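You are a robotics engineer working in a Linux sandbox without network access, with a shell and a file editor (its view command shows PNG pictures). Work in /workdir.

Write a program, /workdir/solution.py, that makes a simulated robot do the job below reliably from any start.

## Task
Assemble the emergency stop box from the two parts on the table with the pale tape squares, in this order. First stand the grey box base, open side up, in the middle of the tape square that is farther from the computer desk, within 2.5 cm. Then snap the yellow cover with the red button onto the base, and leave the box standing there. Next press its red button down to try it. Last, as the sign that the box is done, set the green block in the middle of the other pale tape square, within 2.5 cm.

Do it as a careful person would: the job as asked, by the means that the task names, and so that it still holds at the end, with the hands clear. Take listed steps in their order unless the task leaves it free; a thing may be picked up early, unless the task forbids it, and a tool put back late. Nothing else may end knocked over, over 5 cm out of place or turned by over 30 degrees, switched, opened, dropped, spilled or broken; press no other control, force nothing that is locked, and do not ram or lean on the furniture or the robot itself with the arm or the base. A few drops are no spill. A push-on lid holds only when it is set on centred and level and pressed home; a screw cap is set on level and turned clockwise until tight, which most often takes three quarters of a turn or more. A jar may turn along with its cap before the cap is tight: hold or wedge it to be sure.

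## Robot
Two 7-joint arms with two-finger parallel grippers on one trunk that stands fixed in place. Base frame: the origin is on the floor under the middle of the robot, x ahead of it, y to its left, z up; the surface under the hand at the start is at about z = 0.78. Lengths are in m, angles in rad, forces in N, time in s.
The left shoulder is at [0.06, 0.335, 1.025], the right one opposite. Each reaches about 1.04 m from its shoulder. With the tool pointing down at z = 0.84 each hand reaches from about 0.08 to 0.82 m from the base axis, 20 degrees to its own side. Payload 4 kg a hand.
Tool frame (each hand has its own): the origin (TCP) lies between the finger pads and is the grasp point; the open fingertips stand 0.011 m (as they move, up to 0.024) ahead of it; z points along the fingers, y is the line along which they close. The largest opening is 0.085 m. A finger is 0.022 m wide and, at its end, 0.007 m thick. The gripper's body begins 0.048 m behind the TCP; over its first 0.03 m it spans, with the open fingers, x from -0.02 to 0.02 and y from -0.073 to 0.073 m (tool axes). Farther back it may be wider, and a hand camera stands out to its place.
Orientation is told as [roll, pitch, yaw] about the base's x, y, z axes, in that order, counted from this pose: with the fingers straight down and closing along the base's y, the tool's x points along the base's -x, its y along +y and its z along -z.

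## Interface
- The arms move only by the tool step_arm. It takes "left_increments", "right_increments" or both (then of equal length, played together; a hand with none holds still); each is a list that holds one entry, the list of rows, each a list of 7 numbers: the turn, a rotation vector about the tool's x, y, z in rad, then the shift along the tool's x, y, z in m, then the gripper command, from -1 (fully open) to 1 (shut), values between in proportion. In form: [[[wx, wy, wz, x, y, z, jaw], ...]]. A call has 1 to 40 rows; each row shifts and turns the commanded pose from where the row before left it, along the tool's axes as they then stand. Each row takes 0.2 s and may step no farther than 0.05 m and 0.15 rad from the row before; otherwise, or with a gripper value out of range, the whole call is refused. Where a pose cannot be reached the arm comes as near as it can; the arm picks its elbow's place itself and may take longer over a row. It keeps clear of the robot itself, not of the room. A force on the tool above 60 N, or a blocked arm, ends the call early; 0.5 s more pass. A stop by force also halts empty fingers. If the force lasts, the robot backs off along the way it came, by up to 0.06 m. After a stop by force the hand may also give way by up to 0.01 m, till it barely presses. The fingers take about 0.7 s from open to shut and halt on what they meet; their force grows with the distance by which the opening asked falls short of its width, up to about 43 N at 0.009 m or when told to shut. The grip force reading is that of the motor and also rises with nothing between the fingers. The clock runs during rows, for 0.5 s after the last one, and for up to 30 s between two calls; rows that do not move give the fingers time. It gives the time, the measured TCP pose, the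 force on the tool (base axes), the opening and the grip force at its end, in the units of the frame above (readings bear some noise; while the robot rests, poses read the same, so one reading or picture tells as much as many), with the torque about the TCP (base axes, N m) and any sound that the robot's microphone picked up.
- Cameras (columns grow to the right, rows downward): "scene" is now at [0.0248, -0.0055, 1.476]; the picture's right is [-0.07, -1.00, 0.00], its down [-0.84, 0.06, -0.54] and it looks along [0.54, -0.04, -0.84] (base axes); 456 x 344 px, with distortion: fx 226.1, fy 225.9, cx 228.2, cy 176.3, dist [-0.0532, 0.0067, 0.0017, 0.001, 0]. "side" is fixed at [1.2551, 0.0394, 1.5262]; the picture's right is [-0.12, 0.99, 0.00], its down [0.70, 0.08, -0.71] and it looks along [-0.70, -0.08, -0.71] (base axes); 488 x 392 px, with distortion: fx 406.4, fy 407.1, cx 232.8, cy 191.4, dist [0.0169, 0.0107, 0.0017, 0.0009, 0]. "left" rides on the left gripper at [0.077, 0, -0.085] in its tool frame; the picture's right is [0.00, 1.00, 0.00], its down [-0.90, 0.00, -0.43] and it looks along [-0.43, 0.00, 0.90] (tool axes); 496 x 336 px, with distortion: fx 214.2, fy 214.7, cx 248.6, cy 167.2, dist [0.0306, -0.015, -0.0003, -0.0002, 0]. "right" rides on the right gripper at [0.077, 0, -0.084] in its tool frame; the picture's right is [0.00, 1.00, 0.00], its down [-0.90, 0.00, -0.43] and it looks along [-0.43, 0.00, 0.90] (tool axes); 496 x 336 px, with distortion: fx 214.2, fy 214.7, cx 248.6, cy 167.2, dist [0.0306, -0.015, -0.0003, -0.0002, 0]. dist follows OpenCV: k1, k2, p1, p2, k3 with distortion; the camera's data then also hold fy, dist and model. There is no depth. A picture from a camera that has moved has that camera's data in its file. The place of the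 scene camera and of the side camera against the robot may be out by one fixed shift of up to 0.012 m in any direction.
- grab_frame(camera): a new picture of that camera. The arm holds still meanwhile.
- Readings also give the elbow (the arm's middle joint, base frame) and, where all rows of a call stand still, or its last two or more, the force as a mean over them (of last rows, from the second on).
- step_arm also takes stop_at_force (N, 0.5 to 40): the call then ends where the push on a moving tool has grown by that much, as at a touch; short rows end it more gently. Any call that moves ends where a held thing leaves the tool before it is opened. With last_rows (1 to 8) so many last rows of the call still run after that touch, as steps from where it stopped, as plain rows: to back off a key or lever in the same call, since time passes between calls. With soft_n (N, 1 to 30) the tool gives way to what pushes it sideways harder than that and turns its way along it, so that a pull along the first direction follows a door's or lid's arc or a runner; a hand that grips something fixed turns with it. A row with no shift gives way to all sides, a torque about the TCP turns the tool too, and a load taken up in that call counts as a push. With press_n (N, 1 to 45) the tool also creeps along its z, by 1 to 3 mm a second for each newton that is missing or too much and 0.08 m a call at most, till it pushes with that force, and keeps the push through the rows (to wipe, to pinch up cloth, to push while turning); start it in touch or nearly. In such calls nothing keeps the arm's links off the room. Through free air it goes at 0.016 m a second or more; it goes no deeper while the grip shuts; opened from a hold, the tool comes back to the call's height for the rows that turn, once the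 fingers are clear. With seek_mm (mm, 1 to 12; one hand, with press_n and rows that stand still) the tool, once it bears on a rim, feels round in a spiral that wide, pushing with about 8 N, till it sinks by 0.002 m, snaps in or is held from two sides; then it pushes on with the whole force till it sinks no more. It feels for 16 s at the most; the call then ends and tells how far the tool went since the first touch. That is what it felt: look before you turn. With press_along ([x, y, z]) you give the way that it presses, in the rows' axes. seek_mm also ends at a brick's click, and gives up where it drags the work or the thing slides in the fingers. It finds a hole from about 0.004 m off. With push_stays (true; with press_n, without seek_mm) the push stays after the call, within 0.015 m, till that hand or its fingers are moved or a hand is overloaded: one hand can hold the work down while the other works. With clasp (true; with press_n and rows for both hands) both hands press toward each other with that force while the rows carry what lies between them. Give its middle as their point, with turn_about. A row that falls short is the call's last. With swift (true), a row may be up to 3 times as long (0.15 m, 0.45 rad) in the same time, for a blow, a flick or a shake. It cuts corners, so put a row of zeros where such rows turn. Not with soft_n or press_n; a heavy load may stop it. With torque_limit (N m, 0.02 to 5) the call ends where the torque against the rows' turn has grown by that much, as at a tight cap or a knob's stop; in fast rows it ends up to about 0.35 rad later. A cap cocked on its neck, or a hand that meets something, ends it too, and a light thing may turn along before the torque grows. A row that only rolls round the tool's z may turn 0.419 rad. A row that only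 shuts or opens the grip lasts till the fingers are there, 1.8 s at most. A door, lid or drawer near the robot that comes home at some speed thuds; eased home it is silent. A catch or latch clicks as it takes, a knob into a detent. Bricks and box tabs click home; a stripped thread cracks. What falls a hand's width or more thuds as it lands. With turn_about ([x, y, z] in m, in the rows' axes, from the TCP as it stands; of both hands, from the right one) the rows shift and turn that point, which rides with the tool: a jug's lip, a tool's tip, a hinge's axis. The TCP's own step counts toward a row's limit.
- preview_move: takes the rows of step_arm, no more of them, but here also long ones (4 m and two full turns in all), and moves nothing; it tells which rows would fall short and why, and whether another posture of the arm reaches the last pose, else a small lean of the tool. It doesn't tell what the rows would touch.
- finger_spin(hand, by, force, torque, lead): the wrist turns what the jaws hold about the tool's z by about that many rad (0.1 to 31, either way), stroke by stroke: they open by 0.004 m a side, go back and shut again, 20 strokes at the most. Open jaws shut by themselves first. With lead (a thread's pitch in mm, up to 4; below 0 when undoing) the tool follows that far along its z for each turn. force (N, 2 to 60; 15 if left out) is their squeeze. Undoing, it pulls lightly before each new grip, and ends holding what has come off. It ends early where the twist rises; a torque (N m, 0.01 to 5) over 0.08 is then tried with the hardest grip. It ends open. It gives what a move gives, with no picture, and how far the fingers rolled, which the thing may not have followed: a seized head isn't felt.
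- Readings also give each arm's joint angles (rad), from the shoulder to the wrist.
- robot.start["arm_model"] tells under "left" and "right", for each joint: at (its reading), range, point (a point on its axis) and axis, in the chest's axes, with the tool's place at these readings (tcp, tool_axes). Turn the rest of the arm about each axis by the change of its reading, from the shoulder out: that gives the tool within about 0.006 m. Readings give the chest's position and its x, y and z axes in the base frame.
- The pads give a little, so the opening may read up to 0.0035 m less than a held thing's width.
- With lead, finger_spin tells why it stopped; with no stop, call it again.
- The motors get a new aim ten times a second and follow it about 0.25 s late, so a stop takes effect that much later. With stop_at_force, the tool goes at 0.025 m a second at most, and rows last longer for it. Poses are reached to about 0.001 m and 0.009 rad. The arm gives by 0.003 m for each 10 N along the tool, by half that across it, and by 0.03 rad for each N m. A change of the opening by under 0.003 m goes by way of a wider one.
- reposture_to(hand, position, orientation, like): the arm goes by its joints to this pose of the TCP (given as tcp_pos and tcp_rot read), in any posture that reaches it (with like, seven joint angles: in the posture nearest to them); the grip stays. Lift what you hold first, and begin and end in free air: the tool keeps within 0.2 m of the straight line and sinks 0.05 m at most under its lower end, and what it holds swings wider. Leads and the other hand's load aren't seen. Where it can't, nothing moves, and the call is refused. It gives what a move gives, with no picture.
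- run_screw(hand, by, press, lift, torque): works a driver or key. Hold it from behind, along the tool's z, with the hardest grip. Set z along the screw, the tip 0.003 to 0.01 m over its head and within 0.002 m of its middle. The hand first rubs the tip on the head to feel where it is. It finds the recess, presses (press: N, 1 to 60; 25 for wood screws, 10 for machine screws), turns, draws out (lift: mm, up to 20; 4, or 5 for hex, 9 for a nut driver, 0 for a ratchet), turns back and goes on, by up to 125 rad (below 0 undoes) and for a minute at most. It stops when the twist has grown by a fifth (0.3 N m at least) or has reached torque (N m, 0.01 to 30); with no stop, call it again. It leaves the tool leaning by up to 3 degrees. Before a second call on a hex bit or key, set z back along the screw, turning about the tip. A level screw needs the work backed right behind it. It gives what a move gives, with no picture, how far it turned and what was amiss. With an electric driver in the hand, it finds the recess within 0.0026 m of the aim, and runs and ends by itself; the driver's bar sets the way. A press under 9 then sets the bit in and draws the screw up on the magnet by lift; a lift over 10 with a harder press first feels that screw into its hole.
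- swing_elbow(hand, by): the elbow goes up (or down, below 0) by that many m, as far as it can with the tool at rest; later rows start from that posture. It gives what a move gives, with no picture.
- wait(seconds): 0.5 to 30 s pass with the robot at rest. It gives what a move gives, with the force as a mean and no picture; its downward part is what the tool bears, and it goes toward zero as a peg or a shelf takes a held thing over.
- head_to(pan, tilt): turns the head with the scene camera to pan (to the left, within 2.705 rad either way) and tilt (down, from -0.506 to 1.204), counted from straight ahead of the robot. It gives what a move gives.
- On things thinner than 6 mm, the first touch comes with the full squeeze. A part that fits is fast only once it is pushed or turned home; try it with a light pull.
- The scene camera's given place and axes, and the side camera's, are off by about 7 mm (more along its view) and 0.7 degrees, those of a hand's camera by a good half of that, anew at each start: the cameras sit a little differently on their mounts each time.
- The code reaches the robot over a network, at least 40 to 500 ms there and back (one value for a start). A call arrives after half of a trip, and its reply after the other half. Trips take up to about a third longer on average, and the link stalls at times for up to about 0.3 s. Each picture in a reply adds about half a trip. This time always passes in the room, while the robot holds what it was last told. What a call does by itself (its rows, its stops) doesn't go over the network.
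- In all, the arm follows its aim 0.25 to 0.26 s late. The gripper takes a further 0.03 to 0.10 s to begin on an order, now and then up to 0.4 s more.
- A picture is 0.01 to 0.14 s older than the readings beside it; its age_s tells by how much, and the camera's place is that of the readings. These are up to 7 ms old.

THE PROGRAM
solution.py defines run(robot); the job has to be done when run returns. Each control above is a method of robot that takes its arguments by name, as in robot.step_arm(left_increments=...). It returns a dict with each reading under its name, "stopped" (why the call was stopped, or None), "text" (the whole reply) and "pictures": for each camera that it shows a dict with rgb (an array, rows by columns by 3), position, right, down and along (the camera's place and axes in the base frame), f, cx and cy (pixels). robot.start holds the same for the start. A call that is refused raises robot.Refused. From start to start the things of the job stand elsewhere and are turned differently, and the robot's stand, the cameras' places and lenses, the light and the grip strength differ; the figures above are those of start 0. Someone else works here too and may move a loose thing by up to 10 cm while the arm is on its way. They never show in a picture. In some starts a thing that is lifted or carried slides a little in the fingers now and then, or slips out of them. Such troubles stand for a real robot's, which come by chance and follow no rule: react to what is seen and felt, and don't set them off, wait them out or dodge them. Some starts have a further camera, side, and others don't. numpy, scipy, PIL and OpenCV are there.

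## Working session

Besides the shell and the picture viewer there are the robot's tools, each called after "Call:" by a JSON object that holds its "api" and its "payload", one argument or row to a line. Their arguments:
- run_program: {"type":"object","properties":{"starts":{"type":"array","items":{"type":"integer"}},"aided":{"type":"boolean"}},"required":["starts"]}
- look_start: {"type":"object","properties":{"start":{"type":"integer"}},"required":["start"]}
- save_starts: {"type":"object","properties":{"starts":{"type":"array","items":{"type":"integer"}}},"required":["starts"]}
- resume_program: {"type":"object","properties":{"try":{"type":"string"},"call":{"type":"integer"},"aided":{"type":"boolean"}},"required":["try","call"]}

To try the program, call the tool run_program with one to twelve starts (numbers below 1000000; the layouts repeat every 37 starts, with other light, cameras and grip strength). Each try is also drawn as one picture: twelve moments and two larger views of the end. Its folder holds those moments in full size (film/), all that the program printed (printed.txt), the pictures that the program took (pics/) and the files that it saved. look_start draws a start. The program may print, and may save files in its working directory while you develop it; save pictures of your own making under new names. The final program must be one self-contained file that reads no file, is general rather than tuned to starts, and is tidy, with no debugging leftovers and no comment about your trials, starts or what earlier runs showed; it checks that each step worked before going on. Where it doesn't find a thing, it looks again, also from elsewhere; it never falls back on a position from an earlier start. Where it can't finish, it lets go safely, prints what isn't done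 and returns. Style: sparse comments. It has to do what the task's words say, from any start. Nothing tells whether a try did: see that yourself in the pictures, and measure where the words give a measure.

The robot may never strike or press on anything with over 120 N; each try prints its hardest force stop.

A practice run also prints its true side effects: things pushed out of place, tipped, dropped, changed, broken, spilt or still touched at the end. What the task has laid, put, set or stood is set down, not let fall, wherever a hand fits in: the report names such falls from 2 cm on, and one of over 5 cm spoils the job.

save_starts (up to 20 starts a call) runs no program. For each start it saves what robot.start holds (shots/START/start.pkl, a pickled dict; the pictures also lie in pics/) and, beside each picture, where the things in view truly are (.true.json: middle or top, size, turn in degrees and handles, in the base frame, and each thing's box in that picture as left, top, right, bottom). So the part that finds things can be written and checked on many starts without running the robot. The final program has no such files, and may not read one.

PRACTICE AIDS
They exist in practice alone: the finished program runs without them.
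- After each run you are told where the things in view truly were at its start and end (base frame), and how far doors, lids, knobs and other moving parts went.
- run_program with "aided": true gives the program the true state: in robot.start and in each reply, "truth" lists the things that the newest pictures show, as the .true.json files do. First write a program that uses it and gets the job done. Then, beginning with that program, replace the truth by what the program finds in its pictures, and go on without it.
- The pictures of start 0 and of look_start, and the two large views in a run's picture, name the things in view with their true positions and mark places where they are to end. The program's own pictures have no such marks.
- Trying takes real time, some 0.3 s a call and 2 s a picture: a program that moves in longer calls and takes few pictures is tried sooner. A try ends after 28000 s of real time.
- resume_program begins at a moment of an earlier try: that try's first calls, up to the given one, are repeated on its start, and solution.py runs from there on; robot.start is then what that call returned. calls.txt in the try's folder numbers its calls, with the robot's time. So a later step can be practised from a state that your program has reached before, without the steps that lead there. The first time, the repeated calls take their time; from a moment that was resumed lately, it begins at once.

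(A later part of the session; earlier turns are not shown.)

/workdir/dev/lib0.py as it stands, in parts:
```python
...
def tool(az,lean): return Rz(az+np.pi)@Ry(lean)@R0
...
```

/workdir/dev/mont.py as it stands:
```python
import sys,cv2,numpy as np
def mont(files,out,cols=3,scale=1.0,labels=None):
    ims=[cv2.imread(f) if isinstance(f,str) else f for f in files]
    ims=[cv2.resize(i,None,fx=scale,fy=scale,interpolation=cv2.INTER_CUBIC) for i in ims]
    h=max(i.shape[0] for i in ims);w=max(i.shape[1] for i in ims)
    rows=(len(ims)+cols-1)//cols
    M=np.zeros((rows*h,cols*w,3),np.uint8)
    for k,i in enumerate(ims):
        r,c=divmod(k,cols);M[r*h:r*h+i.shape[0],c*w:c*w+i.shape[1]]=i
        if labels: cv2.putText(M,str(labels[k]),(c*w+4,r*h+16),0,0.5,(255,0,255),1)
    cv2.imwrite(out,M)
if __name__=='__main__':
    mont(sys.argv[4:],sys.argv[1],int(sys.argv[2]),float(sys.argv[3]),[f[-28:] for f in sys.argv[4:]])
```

View /workdir/dev/m1.png

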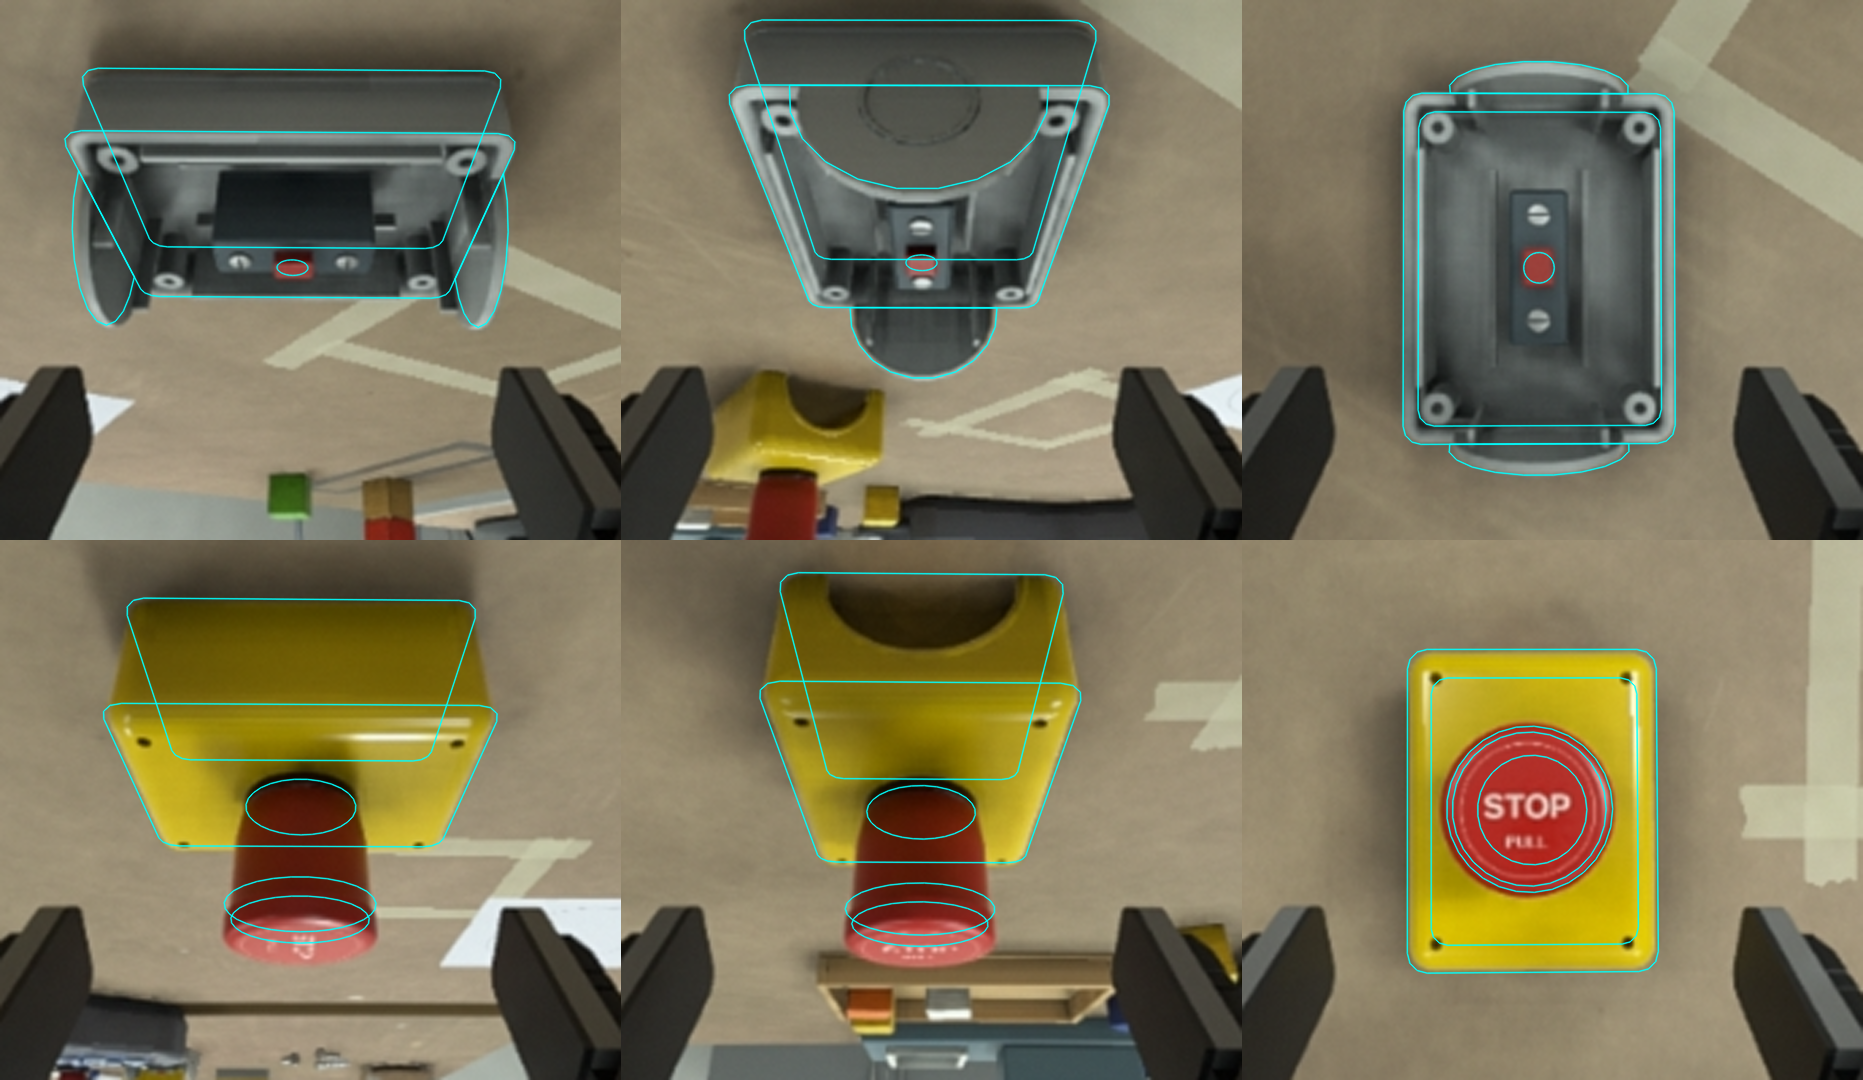

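```bash
cd /workdir; mkdir -p src; cat > src/a_vision.py <<'E'
"""Assemble the emergency stop box, try its button, and set the green block as the sign."""
import itertools
from dataclasses import dataclass

import cv2
import numpy as np
from scipy import ndimage
from scipy.optimize import least_squares
from scipy.spatial.transform import Rotation

TABLE = 0.78
AREA = (0.30, 1.14, -0.62, 0.62)
RIM = 0.019
UP = np.array([0.0, 0.0, 1.0])
FINGERS_DOWN = np.diag([-1.0, 1.0, -1.0])
WIDE_OPEN = 0.085


# Geometry. Poses are 4 x 4 matrices; a thing's origin is the middle of its foot.

def frame(position=(0, 0, 0), rotation=np.eye(3)):
    pose = np.eye(4)
    pose[:3, :3], pose[:3, 3] = rotation, position
    return pose


def twist(v):
    return frame(v[:3], cv2.Rodrigues(np.array(v[3:], float))[0])


def on_table(x, y, yaw):
    return twist([x, y, TABLE, 0, 0, yaw])


def apply(pose, points):
    return points @ pose[:3, :3].T + pose[:3, 3]


def yaw_of(pose):
    return np.arctan2(pose[1, 0], pose[0, 0])


def wrap(angle, period=2 * np.pi):
    return (angle + period / 2) % period - period / 2


def heading(angle):
    return np.array([np.cos(angle), np.sin(angle), 0.0])


def apart(a, b):
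    return float(np.hypot(a[0] - b[0], a[1] - b[1]))


def climb(score, x, steps, levels):
    """Pattern search for a local maximum."""
    x, steps = np.array(x, float), np.array(steps, float)
    best = score(x)
    for _ in range(levels):
        for _ in range(12):
            before = best
            for move in np.vstack([np.diag(steps), -np.diag(steps)]):
                value = score(x + move)
                if value > best:
                    x, best = x + move, value
            if best == before:
                break
        steps /= 2
    return x, best


# The things: convex coloured parts, and four screw holes as fine marks.

def cuboid(a, b, low, high, bevel=0.0):
    corners = [(a - bevel, b), (a, b - bevel)]
    return np.array([(i * x, j * y, z) for x, y in corners for i in (-1, 1) for j in (-1, 1) for z in (low, high)])


def circle(radius, z):
    t = np.linspace(0, 2 * np.pi, 16, endpoint=False)
    return np.c_[radius * np.cos(t), radius * np.sin(t), np.full(16, z)]


def arch(y):
    t = np.linspace(0, np.pi, 9)
    return np.c_[0.025 * np.cos(t), np.full(9, y), RIM + 0.025 * np.sin(t)]


def screw_holes(z):
    return np.array([(i * 0.0283, j * 0.0392, z) for i in (-1, 1) for j in (-1, 1)])


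@dataclass(eq=False)
class Shape:
    name: str
    parts: list
    solids: list  # upright boxes: half width, half length, height
    period: float
    marks: np.ndarray = None

    @property
    def middle(self):
        return self.solids[0][2] / 2


def cover_shape(name, z):
    parts = [("yellow", cuboid(0.038, 0.049, z, z + 0.038, 0.003)),
             ("red", np.vstack([circle(0.016, z + 0.044), circle(0.02, z + 0.081), circle(0.017, z + 0.084)]))]
    if z:
        parts.insert(0, ("grey", cuboid(0.038, 0.049, 0, z, 0.003)))
    return Shape(name, parts, [(0.038, 0.049, z + 0.042), (0.02, 0.02, z + 0.084)], np.pi, screw_holes(z + 0.041))


BASE = Shape("base", [("grey", cuboid(0.038, 0.049, 0, RIM, 0.003)), ("grey", arch(0.049)), ("grey", arch(-0.049))],
             [(0.038, 0.049, 0.044)], np.pi, screw_holes(RIM))
COVER = cover_shape("cover", 0.0)
BOX = cover_shape("box", RIM)
BLOCK = Shape("green block", [("green", cuboid(0.0175, 0.0175, 0, 0.035))], [(0.0175, 0.0175, 0.035)], np.pi / 2)
TOWER = Shape("tower", [("tower", cuboid(0.0175, 0.0175, 0.035, 0.175))], [(0.023, 0.023, 0.18)], np.pi / 2)
BUTTON_TOP = RIM + 0.084


def hand_spheres(opening):
    """The gripper, its camera and the wrist in the tool's frame: x, y, z, radius."""
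    half = opening / 2
    finger = [(half + 0.002, 0.008, 0.012), (half + 0.007, -0.012, 0.015), (half + 0.012, -0.035, 0.02),
              (0.034 + half / 2, -0.06, 0.022), (0.036, -0.085, 0.026)]
    rest = [(0, 0, -0.085, 0.04), (0, 0, -0.125, 0.045), (0.07, 0, -0.097, 0.035),
            (0.055, 0.025, -0.165, 0.033), (0.055, -0.025, -0.165, 0.033)]
    rest += [(0, 0, z, 0.05) for z in (-0.17, -0.215, -0.26, -0.31)]
    return np.array([(0, s * y, z, r) for y, z, r in finger for s in (-1, 1)] + rest)


# Seeing

def grow(mask, pixels):
    return cv2.dilate(mask.astype(np.uint8), np.ones((2 * pixels + 1,) * 2, np.uint8)) > 0


class View:
    """A hand camera's picture, with its colours told against that of the table."""

    def __init__(self, picture, hand):
        self.hand, self.tool = hand, hand.tool
        self.rgb = picture["rgb"].astype(np.float32)
        self.focal = np.array([picture["f"], picture.get("fy", picture["f"])])
        self.centre = np.array([picture["cx"], picture["cy"]])
        self.dist = picture.get("dist", np.zeros(5))
        smooth = cv2.GaussianBlur(self.rgb, (0, 0), 0.7) + 4
        r, g, b = np.moveaxis(smooth, 2, 0)
        brown = (r > 1.15 * b) & (r < 1.9 * b) & (g > 0.72 * r) & (g < r) & (r > 60)
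        wood = np.median(smooth[brown], axis=0) if brown.any() else np.array([165, 145, 120])
        red, light, blue = np.moveaxis(np.log(smooth / wood), 2, 0)
        gr, br = light - red, blue - red
        self.tint = np.dstack([gr, br, light]).astype(np.float32)
        neutral = (gr > 0.03) & (gr < 0.42) & (br > 0.17) & (br < 0.65) & (br > gr)
        self.hidden = grow(self.gripper_zone() & (light < -0.3) & (neutral | (light < -1.2) & (br > -0.2)), 2)
        self.bare = (abs(gr) < 0.14) & (br > -0.25) & (br <= 0.17) & (light > -1.2)
        self.paper = neutral & (light > 0.25)
        reds = (gr < -0.28) & (br > gr - 0.9)
        self.masks = {"grey": neutral & ~self.paper,
                      "yellow": (br < -0.3) & (gr > -0.22) & (gr < 0.22),
                      "red": reds,
                      "green": (gr > 0.25) & (br < gr - 0.15),
                      "tower": reds | (br > 0.7) & (br > gr + 0.3)}
        self.weights = {}

    @property
    def pose(self):
        return self.tool @ self.hand.mount

    def gripper_zone(self):
        rows, columns = np.indices(self.rgb.shape[:2])
        rays = np.dstack([(np.dstack([columns, rows]) - self.centre) / self.focal, np.ones(rows.shape)])
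        rays /= np.linalg.norm(rays, axis=2, keepdims=True)
        spheres = hand_spheres(self.hand.opening)[:11]
        centres = apply(np.linalg.inv(self.hand.mount), spheres[:, :3])
        along = rays @ centres.T
        return (((centres ** 2).sum(1) - along ** 2 < (spheres[:, 3] + 0.008) ** 2) & (along > 0)).any(axis=2)

    def weight(self, colour):
        """For each pixel, how much it speaks for or against a thing of this colour."""
        if colour not in self.weights:
            against = self.bare | self.paper & (colour != "yellow")
            weight = np.where(self.masks[colour], 1.0, np.where(against, -1.0, -0.3))
            self.weights[colour] = np.where(self.hidden, 0, weight).astype(np.float32)
        return self.weights[colour]

    def project(self, points, pose=None):
        pose = self.pose if pose is None else pose
        local = (points - pose[:3, 3]) @ pose[:3, :3]
        xy = np.clip(local[..., :2] / np.maximum(local[..., 2:], 0.01), -1.6, 1.6)
        x, y = xy[..., 0], xy[..., 1]
        k1, k2, p1, p2, k3 = self.dist
        r = x * x + y * y
        radial = 1 + r * (k1 + r * (k2 + r * k3))
        return np.stack([x * radial + 2 * p1 * x * y + p2 * (r + 2 * x * x),
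                         y * radial + p1 * (r + 2 * y * y) + 2 * p2 * x * y], -1) * self.focal + self.centre

    def sample(self, image, points, outside=0):
        pixels = self.project(points).astype(np.float32)
        return cv2.remap(image.astype(np.float32), pixels, None, cv2.INTER_LINEAR, borderValue=outside)

    def draw(self, shape, pose, margin=0):
        """The shape's parts as labels in a window of the picture, and its full area in pixels."""
        camera = np.linalg.inv(pose) @ self.pose
        hulls = [cv2.convexHull(self.project(points, camera).astype(np.float32))[:, 0] for _, points in shape.parts]
        corners = np.vstack(hulls)
        size = self.rgb.shape[1::-1]
        low = np.clip(corners.min(0) - margin - 1, 0, size).astype(int)
        high = np.clip(corners.max(0) + margin + 2, 0, size).astype(int)
        labels = np.zeros((high - low)[::-1], np.uint8)
        for number, hull in enumerate(hulls, 1):
            if labels.size:
                cv2.fillConvexPoly(labels, np.round((hull - low) * 16).astype(np.int32), number, shift=4)
        return labels, np.s_[low[1]:high[1], low[0]:high[0]], cv2.contourArea(cv2.convexHull(corners))

    def support(self, shape, pose):
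        labels, window, _ = self.draw(shape, pose)
        return sum(self.weight(colour)[window][labels == number].sum()
                   for number, (colour, _) in enumerate(shape.parts, 1))

    def overlap(self, shape, pose):
        """Pixels that agree with the shape, pixels that agree or disagree, and the share in sight."""
        labels, window, area = self.draw(shape, pose, 14)
        if not labels.any():
            return 0, 0, 0.0
        seen, inside = ~self.hidden[window], labels > 0
        around = grow(inside, int(np.clip(0.2 * area ** 0.5, 3, 14))) & ~inside
        agree = sum((self.masks[colour][window] & seen & (labels == number)).sum()
                    for number, (colour, _) in enumerate(shape.parts, 1))
        spill = np.any([self.masks[colour][window] for colour, _ in shape.parts], axis=0) & around & seen
        return agree, (inside & seen).sum() + spill.sum(), min(1.0, (inside & seen).sum() / max(area, 1))


def table_grid(step, z=0.0):
    x, y = np.meshgrid(np.arange(AREA[0], AREA[1], step), np.arange(AREA[2], AREA[3], step), indexing="ij")
    return np.dstack([x, y, np.full(x.shape, TABLE + z)])


def peaks(score, size, count, least):
    found = np.argwhere((score == ndimage.maximum_filter(score, size)) & (score > least))
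    chosen = []
    for cell in sorted(found, key=lambda cell: -score[tuple(cell)]):
        if len(chosen) < count and all(abs(cell - other).max() > size / 2 for other in chosen):
            chosen.append(cell)
    return [tuple(cell) for cell in chosen]


def match(views, shape, pose):
    """How well the shape's outline fits there, from 0 to 1."""
    agree, total, share = np.array([view.overlap(shape, pose) for view in views]).T
    return float((share * agree / np.maximum(total, 1)).sum() / max(share.sum(), 0.6))


def fit_outline(views, shape, xy):
    views = [view for view in views if view.overlap(shape, on_table(*xy, 0))[2] > 0.2]
    if not views:
        return on_table(*xy, 0), 0.0
    areas = [max(view.draw(shape, on_table(*xy, 0))[2], 1) for view in views]

    def score(x):
        pose = on_table(*x)
        return sum(view.support(shape, pose) / area for view, area in zip(views, areas))

    rough = [climb(score, [*xy, yaw], [0.008, 0.008, 0.2], 2) for yaw in np.arange(0, shape.period - 0.01, np.pi / 4)]
    x, _ = climb(score, max(rough, key=lambda result: result[1])[0], [0.002, 0.002, 0.08], 3)
    return on_table(*x), match(views, shape, on_table(*x))


def find(views, shape, near=None, within=0.2):
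    """The pose of a thing that stands on the table, or None."""
    colours = {colour for colour, _ in shape.parts}
    grid = table_grid(0.005, shape.middle)
    seen = sum(view.sample(~view.hidden, grid) for view in views)
    hits = sum(view.sample(np.any([view.masks[c] for c in colours], axis=0) & ~view.hidden, grid) for view in views)
    size = shape.solids[0][0] / 0.005
    share = hits / np.maximum(seen, 1)
    score = ndimage.gaussian_filter(share, 0.5 * size) - ndimage.gaussian_filter(share, 1.5 * size)
    if near is not None:
        score[np.linalg.norm(grid[..., :2] - near[:2], axis=2) > within] = 0
    fits = [fit_outline(views, shape, grid[cell][:2]) for cell in peaks(score, int(3 * size), 5, 0.12)]
    pose, quality = max(fits, key=lambda fit: fit[1], default=(None, 0))
    return pose if quality > 0.55 else None


def find_marks(view, shape, poses):
    """The screw holes nearest to the best of the poses: their numbers and pixels."""
    guess = poses[len(poses) // 2]
    depth = apply(np.linalg.inv(view.pose) @ guess, shape.marks)[:, 2].mean()
    millimetre = 2 * view.focal[0] * 0.001 / depth
    reach = int(np.ceil((4.6 if shape is BASE else 3.6) * millimetre)) + 2
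    radius = np.hypot(*np.mgrid[-reach:reach + 1, -reach:reach + 1]) / millimetre
    pattern = (radius > 1.7) * np.where((radius > 4.2) & (shape is BASE), 0.3, 1.0)
    pattern = cv2.GaussianBlur(pattern.astype(np.float32), (0, 0), 1.6)
    image = view.rgb.mean(axis=2) if shape is BASE else view.rgb[..., 0]
    image = cv2.resize(cv2.GaussianBlur(image, (0, 0), 0.5), None, fx=2, fy=2, interpolation=cv2.INTER_CUBIC)
    response = np.pad(cv2.matchTemplate(image, pattern, cv2.TM_CCOEFF_NORMED), reach)
    expected = 2 * view.project(np.einsum("nij,mj->nmi", poses[:, :3, :3], shape.marks) + poses[:, None, :3, 3]) + 0.5
    values = ndimage.map_coordinates(ndimage.maximum_filter(response, 3), [expected[..., 1], expected[..., 0]], order=1)
    numbers, pixels = [], []
    slack = int(1.5 * millimetre) + 2
    for number, (u, v) in enumerate(np.round(expected[(np.maximum(values, 0) ** 2).sum(1).argmax()]).astype(int)):
        if min(u, v, image.shape[1] - 1 - u, image.shape[0] - 1 - v) <= slack + 1:
            continue
        patch = response[v - slack:v + slack + 1, u - slack:u + slack + 1]
        v, u = np.add(np.unravel_index(patch.argmax(), patch.shape), (v - slack, u - slack))
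        lines = response[v, u - 1:u + 2], response[v - 1:v + 2, u]
        if response[v, u] > 0.5 and all(mid > max(low, high) for low, mid, high in lines):
            offset = [0.5 * (low - high) / (low + high - 2 * mid) for low, mid, high in lines]
            numbers.append(number)
            pixels.append((np.add((u, v), offset) - 0.5) / 2)
    return numbers, np.array(pixels)


def fit_marks(view, shape, pose, pivot, spans, least=3):
    """Refine a pose by the screw holes, within spans of shift and turn about the pivot's axes."""
    spans = np.array(spans, float)
    inside = np.linalg.inv(pivot) @ pose
    steps = [np.linspace(-s, s, 2 * int(s / unit) + 1) if s > 1.5 * unit else [0]
             for s, unit in zip(spans, [0.001] * 3 + [0.025] * 3)]
    moves = np.array(list(itertools.product(*steps)))
    poses = np.tile(np.eye(4), (len(moves), 1, 1))
    poses[:, :3, :3], poses[:, :3, 3] = Rotation.from_rotvec(moves[:, 3:]).as_matrix(), moves[:, :3]
    numbers, pixels = find_marks(view, shape, pivot @ poses @ inside)
    while len(numbers) >= least:
        def errors(v):
            missed = view.project(apply(pivot @ twist(v * spans) @ inside, shape.marks[numbers])) - pixels
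            return np.r_[missed.ravel(), 0.4 * v]

        result = least_squares(errors, np.zeros(6))
        missed = np.linalg.norm(result.fun[:-6].reshape(-1, 2), axis=1)
        if missed.max() < 1.2 and abs(result.x).max() < 3:
            return pivot @ twist(result.x * spans) @ inside, (view, shape.marks[numbers], pixels)
        del numbers[missed.argmax()]
        pixels = np.delete(pixels, missed.argmax(), axis=0)
    return None, None


def fit_standing(view, shape, pose, span=0.008, least=3):
    slack = (0.0005 if view.hand.calibrated else 0.0014)
    pose, sighting = fit_marks(view, shape, pose, pose, [span, span, slack, 0.004, 0.004, 25 * span], least)
    return (None, None) if pose is None else (on_table(pose[0, 3], pose[1, 3], yaw_of(pose)), sighting)


def fit_held(view, shape, grip):
    """The pose in the tool's frame of a thing that may have slid between the pads, or None."""
    def placed(x):
        return view.tool @ twist([x[0], 0, x[1], 0, x[2], 0]) @ grip

    area = view.draw(shape, placed([0, 0, 0]))[2]
    x, _ = max((climb(lambda x: view.support(shape, placed(x)) / area - 0.1 * x[2] ** 2 - 20 * (x[0] ** 2 + x[1] ** 2),
                      [0, 0, turn], [0.004, 0.004, 0.1], 4) for turn in (0, -0.3, 0.3)), key=lambda result: result[1])
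    if shape.marks is not None:
        for start in (x, [0, 0, 0]):
            pivot = placed(start) @ frame(shape.marks.mean(0)) @ frame(rotation=(placed(start)[:3, :3].T @ view.tool[:3, :3]))
            pose, _ = fit_marks(view, shape, placed(start), pivot, [0.008, 0.0012, 0.008, 0.008, 0.2, 0.015])
            if pose is not None:
                return np.linalg.inv(view.tool) @ pose
    return np.linalg.inv(view.tool) @ placed(x) if match([view], shape, placed(x)) > 0.5 else None


def fit_mount(mount, pose, sightings):
    """The camera's true place on the hand from several sightings of one thing, and the error left in pixels."""
    scale = np.array([0.004] * 3 + [0.007] * 3 + [0.02, 0.02, 0.001, 0.002, 0.002, 0.2])

    def errors(v):
        camera, thing = mount @ twist((v * scale)[:6]), pose @ twist((v * scale)[6:])
        missed = [view.project(apply(thing, points), view.tool @ camera) - pixels for view, points, pixels in sightings]
        return np.r_[np.vstack(missed).ravel(), 0.4 * v]

    result = least_squares(errors, np.zeros(12))
    return mount @ twist((result.x * scale)[:6]), float(np.sqrt(np.mean(result.fun[:-12] ** 2)))


def tape_map(views, step):
    """Seen from above: 1 on pale tape, 0 on bare wood, 0.3 where the table is covered."""
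    grid = table_grid(step)
    total, count = np.zeros(grid.shape[:2]), np.zeros(grid.shape[:2])
    for view in views:
        clear = view.sample(~grow(~view.bare | view.hidden, 1), grid) > 0.9
        tint = view.sample(view.tint, grid)
        wood = (clear & (tint[..., 0] + tint[..., 1] < 0.1)).astype(np.float32)
        around = cv2.GaussianBlur(np.dstack([tint * wood[..., None], wood]), (0, 0), 0.025 / step)
        paler = (tint - around[..., :3] / np.maximum(around[..., 3:], 0.01)) / (0.06, 0.09, 0.16)
        weight = clear / np.linalg.norm(grid - view.pose[:3, 3], axis=2) ** 2
        total += weight * np.clip(np.minimum(paler.mean(axis=2), 2 * paler.min(axis=2)), 0, 1)
        count += weight
    return (total + 0.03) / (count + 0.1)


def find_squares(views):
    """The pale tape squares as x, y and yaw."""
    step = 0.003
    tape = ndimage.gaussian_filter(tape_map(views, step), 0.7).astype(np.float32)
    along = np.linspace(-1, 1, 13)
    sides = np.array([[(s, t) for t in along] for s in (-1, 1)] + [[(t, s) for t in along] for s in (-1, 1)])

    def score(x):
        outlines = np.array([sides * (x[3:] + offset) for offset in (0, -0.016, 0.016)])
        cells = (outlines @ twist([0, 0, 0, 0, 0, x[2]])[:2, :2].T + x[:2] - (AREA[0], AREA[2])) / step
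        on, inner, outer = ndimage.map_coordinates(tape, np.moveaxis(cells, -1, 0), order=1).mean(axis=2)
        ridge = on - (inner + outer) / 2
        return 0.7 * ridge.mean() + 0.3 * ridge.min() - 30 * np.maximum(abs(x[3:] - 0.052) - 0.02, 0).sum()

    ring = ndimage.gaussian_filter(tape, 0.035 / step) - 0.6 * ndimage.gaussian_filter(tape, 0.015 / step)
    ring = ndimage.gaussian_filter(ring - 0.4 * ndimage.gaussian_filter(tape, 0.09 / step), 2)
    grid, fits = table_grid(step), []
    for cell in peaks(ring, 15, 10, 0.02):
        fits.append(max((climb(score, [*grid[cell][:2], yaw, 0.043, 0.057], [0.01, 0.01, 0.16, 0.008, 0.008], 4)
                         for yaw in np.arange(8) * np.pi / 8), key=lambda fit: fit[1]))
    squares = []
    for x, quality in sorted(fits, key=lambda fit: -fit[1]):
        if quality > 0.4 and all(apart(x, other) > 0.1 for other in squares):
            squares.append(x[:3])
    return squares[:2]


def find_clutter(views, known):
    """For each centimetre of the table, how far it is to anything that is not wood, tape, paper or a known thing."""
    grid = table_grid(0.01)
    seen, free = np.zeros(grid.shape[:2]), np.zeros(grid.shape[:2])
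    for view in views:
        clear = view.bare | view.paper
        open_view = ~view.hidden
        for shape, pose in known:
            labels, window, _ = view.draw(shape, pose, 5)
            if labels.size:
                open_view[window] &= ~grow(labels, 5)
        seen += view.sample(open_view, grid) > 0.9
        free += view.sample(open_view & clear, grid) > 0.4
    taken = (seen > 0) & (free < 0.3 * seen)
    for _, pose in known:
        taken &= np.linalg.norm(grid[..., :2] - pose[:2, 3], axis=2) > 0.05
    taken = ndimage.binary_opening(taken, np.ones((3, 3)))
    return ndimage.distance_transform_edt(~taken) * 0.01 if taken.any() else np.ones(taken.shape)


def find_screen(picture):
    """Where a lit computer screen with a black frame stands, or None."""
    rgb = cv2.GaussianBlur(picture["rgb"].astype(np.float32), (0, 0), 0.8) + 4
    plain = (np.ptp(rgb, axis=2) < 0.2 * rgb.mean(axis=2)) & (rgb.mean(axis=2) > 90)
    red, green, blue = np.moveaxis(rgb / np.median(rgb[plain], axis=0), 2, 0)
    lit = (blue > 1.25 * red) & (green > 1.12 * red) & (blue > 1.05 * green) & (blue > 0.6)
    count, labels = cv2.connectedComponents(grow(lit, 2).astype(np.uint8))
    best, place = 80, None
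    for number in range(1, count):
        rows, columns = np.nonzero(lit & (labels == number))
        if len(rows) < best:
            continue
        hull = np.zeros(lit.shape, np.uint8)
        cv2.fillConvexPoly(hull, cv2.convexHull(np.c_[columns, rows].astype(np.int32)), 1)
        black = (np.maximum(green, blue) < 0.35)[grow(hull, 5) & ~grow(hull, 1)].mean()
        if black > 0.25 and len(rows) > 0.4 * hull.sum() and len(rows) * black > best:
            ray = (picture["along"] + picture["right"] * (columns.mean() - picture["cx"]) / picture["f"]
                   + picture["down"] * (rows.mean() - picture["cy"]) / picture["f"])
            ray = ray / np.linalg.norm(ray)
            distance = (picture["position"][2] - TABLE - 0.25) / max(-ray[2], 0.25)
            best, place = len(rows) * black, picture["position"] + ray * distance
    return place
E
cat > dev/tv.py <<'E'
import sys,pickle,glob,json,time
sys.path[:0]=['src','dev']
from a_vision import *
from mont import mont
np.set_printoptions(precision=1,suppress=True,linewidth=170)
def toolpose(d,h): return frame(d[h+'_tcp_pos'],Rotation.from_euler('xyz',d[h+'_tcp_rot']).as_matrix()@FINGERS_DOWN)
class H:
    calibrated=False
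    def __init__(s,d,h,p):
        s.mount=np.linalg.inv(toolpose(d,h))@frame(p['position'],np.c_[p['right'],p['down'],p['along']])
def mkview(hands,d,h,p):
    if h not in hands:hands[h]=H(d,h,p)
    hands[h].tool=toolpose(d,h);hands[h].opening=d[h+'_width']
    return View(p,hands[h])
N={BASE:'switch box base',COVER:'switch box cover',BLOCK:'green wooden block',TOWER:'blue wooden block'}
def err(sh,pose,T):
    if pose is None:return None
    if N[sh] not in T:return pose[:2,3]*1000
    t=T[N[sh]];return np.r_[(pose[:2,3]-t['centre'][:2])*1000,np.degrees(wrap(yaw_of(pose)-np.radians(t['yaw']),sh.period))]
if __name__=='__main__':
    ims=[]
    for f in sorted(glob.glob('runs/009*/log.pkl')):
        L=pickle.load(open(f,'rb'));T=L[-1];hands={};t0=time.time()
        V=[(l[0],mkview(hands,l[3],l[1],l[2]['pictures'][l[1]])) for l in L[:-1] if l[1]!='scene']
        S=[v for t,v in V if t in('start','near','far')]
        print(f,round(time.time()-t0,1));K=[]
        for sh in N:
            t0=time.time();p=find(S,sh);print('  ',sh.name,err(sh,p,T),p is not None and round(match(S,sh,p),2),round(time.time()-t0,1))
            if p is not None:K.append((sh,p))
        t0=time.time();sq=find_squares(S);print('  sq',[min(((q[:2]-T[n]['top'][:2])*1000 for n in('near tape square','far tape square')),key=np.linalg.norm) for q in sq],round(time.time()-t0,1))
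        cl=find_clutter(S,K)
        tm=tape_map(S,0.003);im=np.dstack([tm*255]*3).astype(np.uint8);im[cv2.resize(cl,tm.shape[::-1],interpolation=0)==0]=(0,0,200);ims.append(im[::-1,::-1].copy())
        print('  screen',[find_screen(l[2]['pictures']['scene']) for l in L[:-1] if l[1]=='scene'])
        for tag,sh in(('cover',COVER),('base',BASE),('block',BLOCK)):
            sg=[]
            for t,v in V:
                if t==tag:
                    p=find([v],sh,np.array(T[N[sh]]['centre']));q,s=fit_standing(v,sh,p) if sh.marks is not None and p is not None else (None,None)
                    print('    ',tag,err(sh,p,T),p is not None and round(match([v],sh,p),2),err(sh,q,T),s and len(s[1]))
                    if s:
                        if sg and abs(wrap(yaw_of(q)-yaw_of(q0)))>1.5:s=(s[0],s[1]*[-1,-1,1],s[2])
                        if not sg:q0=q
                        sg.append(s)
            if len(sg)>1:
                h=sg[0][0].hand;m,e=fit_mount(h.mount,q0,sg);d=np.linalg.inv(h.mount)@m;h.mount=m;h.calibrated=True
                print('     mount',d[:3,3]*1000,cv2.Rodrigues(d[:3,:3])[0].ravel()*1000,round(e,2),[err(sh,fit_standing(s[0],sh,q0)[0],T) for s in sg])
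    mont(ims,'dev/m1.png',4,1.1)
E
python3 dev/tv.py
```

```text
runs/009_start10/log.pkl 1.7
   base [ 0.5 -3.   1.6] 0.82 3.5
   cover [-2.   0.5  2. ] 0.66 2.7
   green block [0.5 0.  4.8] 0.76 0.4
   tower [-2.  0. 38.] 0.81 0.8
  sq [array([-3.5,  0.5]), array([ 0.5, 30.5])] 3.8
  screen [array([0.7, 0.8, 1. ]), None, array([1.3, 1.1, 1. ]), array([1.4, 1.2, 1. ]), array([1.3, 1. , 1. ])]
     cover [-5.5  4.  -0.8] 0.93 [-5.   4.1 -0.2] 4
     cover [-6.5 -1.   0. ] 0.95 [-6.9 -0.9 -0.1] 4
     cover [-4.5 -4.5  0. ] 0.91 [-4.3 -5.1 -0.1] 4
     mount [ 3.9 -5.1 -1.3] [-0.7  1.8 -0.4] 0.09 [array([-0.1, -0.2, -0.1]), array([-0.3, -0.2, -0. ]), array([-0.1, -0.2, -0. ])]
     base [-1.5 -4.   1.3] 0.92 [-0.8 -3.4  0.4] 3
     base [-2.  -2.5  1. ] 0.91 None None
     block [-1.  -5.   4.5] 0.86 None None
runs/009_start3/log.pkl 1.3
   base [ 3.5  3.  -0.7] 0.83 3.5
   cover [1.  1.5 0. ] 0.74 3.0
   green block [  4.5   1.5 -15.1] 0.72 0.4
   tower [-0.5  0.5  2.1] 0.87 0.7
  sq [array([1. , 3.5]), array([-1.7,  4.3])] 3.6
  screen [array([0.7, 0.8, 1. ]), None, array([1.4, 1.1, 1. ]), array([1.4, 1.1, 1. ]), array([1.4, 1.1, 1. ])]
     cover [ 2.   3.5 -0.3] 0.95 [ 1.9  3.5 -0.1] 4
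     cover [ 0.   3.  -0.8] 0.95 [-0.4  3.3 -0.2] 4
     cover [-2.5  1.5  0.3] 0.94 [-2.7  1.8 -0.1] 4
     mount [1.6 1.9 1.1] [1.2 6.6 0.5] 0.17 [array([ 0.3,  0.3, -0.2]), array([ 0.5, -0.1, -0.2]), array([ 0.2,  0.2, -0.1])]
     block [3.  0.  0.1] 0.83 None None
runs/009_start6/log.pkl 1.2
   base [-1.   5.   1.9] 0.82 4.7
   cover [-0.5  1.   2. ] 0.72 3.3
   green block [0.  2.5 1. ] 0.7 0.3
   tower [ -4.5   2.  -10.5] 0.81 0.6
  sq [array([-1.7,  5.5]), array([-0.7, 36.8])] 3.7
  screen [array([1.1, 0.9, 1. ]), None, array([1.4, 1.2, 1. ]), array([1.4, 1.1, 1. ]), array([1.4, 1.1, 1. ])]
     cover [0.  2.5 0. ] 0.93 None None
     cover [-2.   1.   1.1] 0.92 None None
     cover [-2.5  0.5  0.3] 0.9 None None
     base [-1.   3.5 -0.3] 0.95 [-0.9  2.9  0.3] 4
     base [1.  3.  0.3] 0.94 [1.5 2.2 0.3] 4
     mount [ 2.6 -0.1  2.6] [ 1.2  2.  -0.1] 0.14 [array([-0.4, -0.3,  0.3]), array([-0.4, -0.3,  0.3])]
     block [ 0.   0.  -5.5] 0.82 None None
runs/009_start9/log.pkl 1.2
   base [-2.   1.   0.9] 0.85 3.9
   cover [-3.  1.  0.] 0.72 2.6
   green block [-2.   0.   1.9] 0.8 0.4
   tower [-4.5  1.   4.1] 0.86 0.6
  sq [array([0. , 1.8]), array([-5. ,  2.8])] 3.4
  screen [array([0.6, 0.8, 1. ]), None, array([1.3, 1.1, 1. ]), array([1.3, 1.1, 1. ]), array([1.2, 1.1, 1. ])]
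     cover [-3.5  3.   0.8] 0.94 [-3.3  3.5  0.1] 4
     cover [-4.   0.   1.1] 0.94 [-4.9 -0.5  0.2] 4
     cover [-3.  -3.5 -0.3] 0.92 [-3.3 -3.5  0.1] 4
     mount [ 2.9 -3.3 -1.9] [1.3 3.  0.2] 0.1 [array([ 0.2, -0.1,  0.1]), array([ 0.2, -0.2,  0.2]), array([ 0.1, -0.1,  0.1])]
     block [-1.5  1.   4.2] 0.86 None None
```

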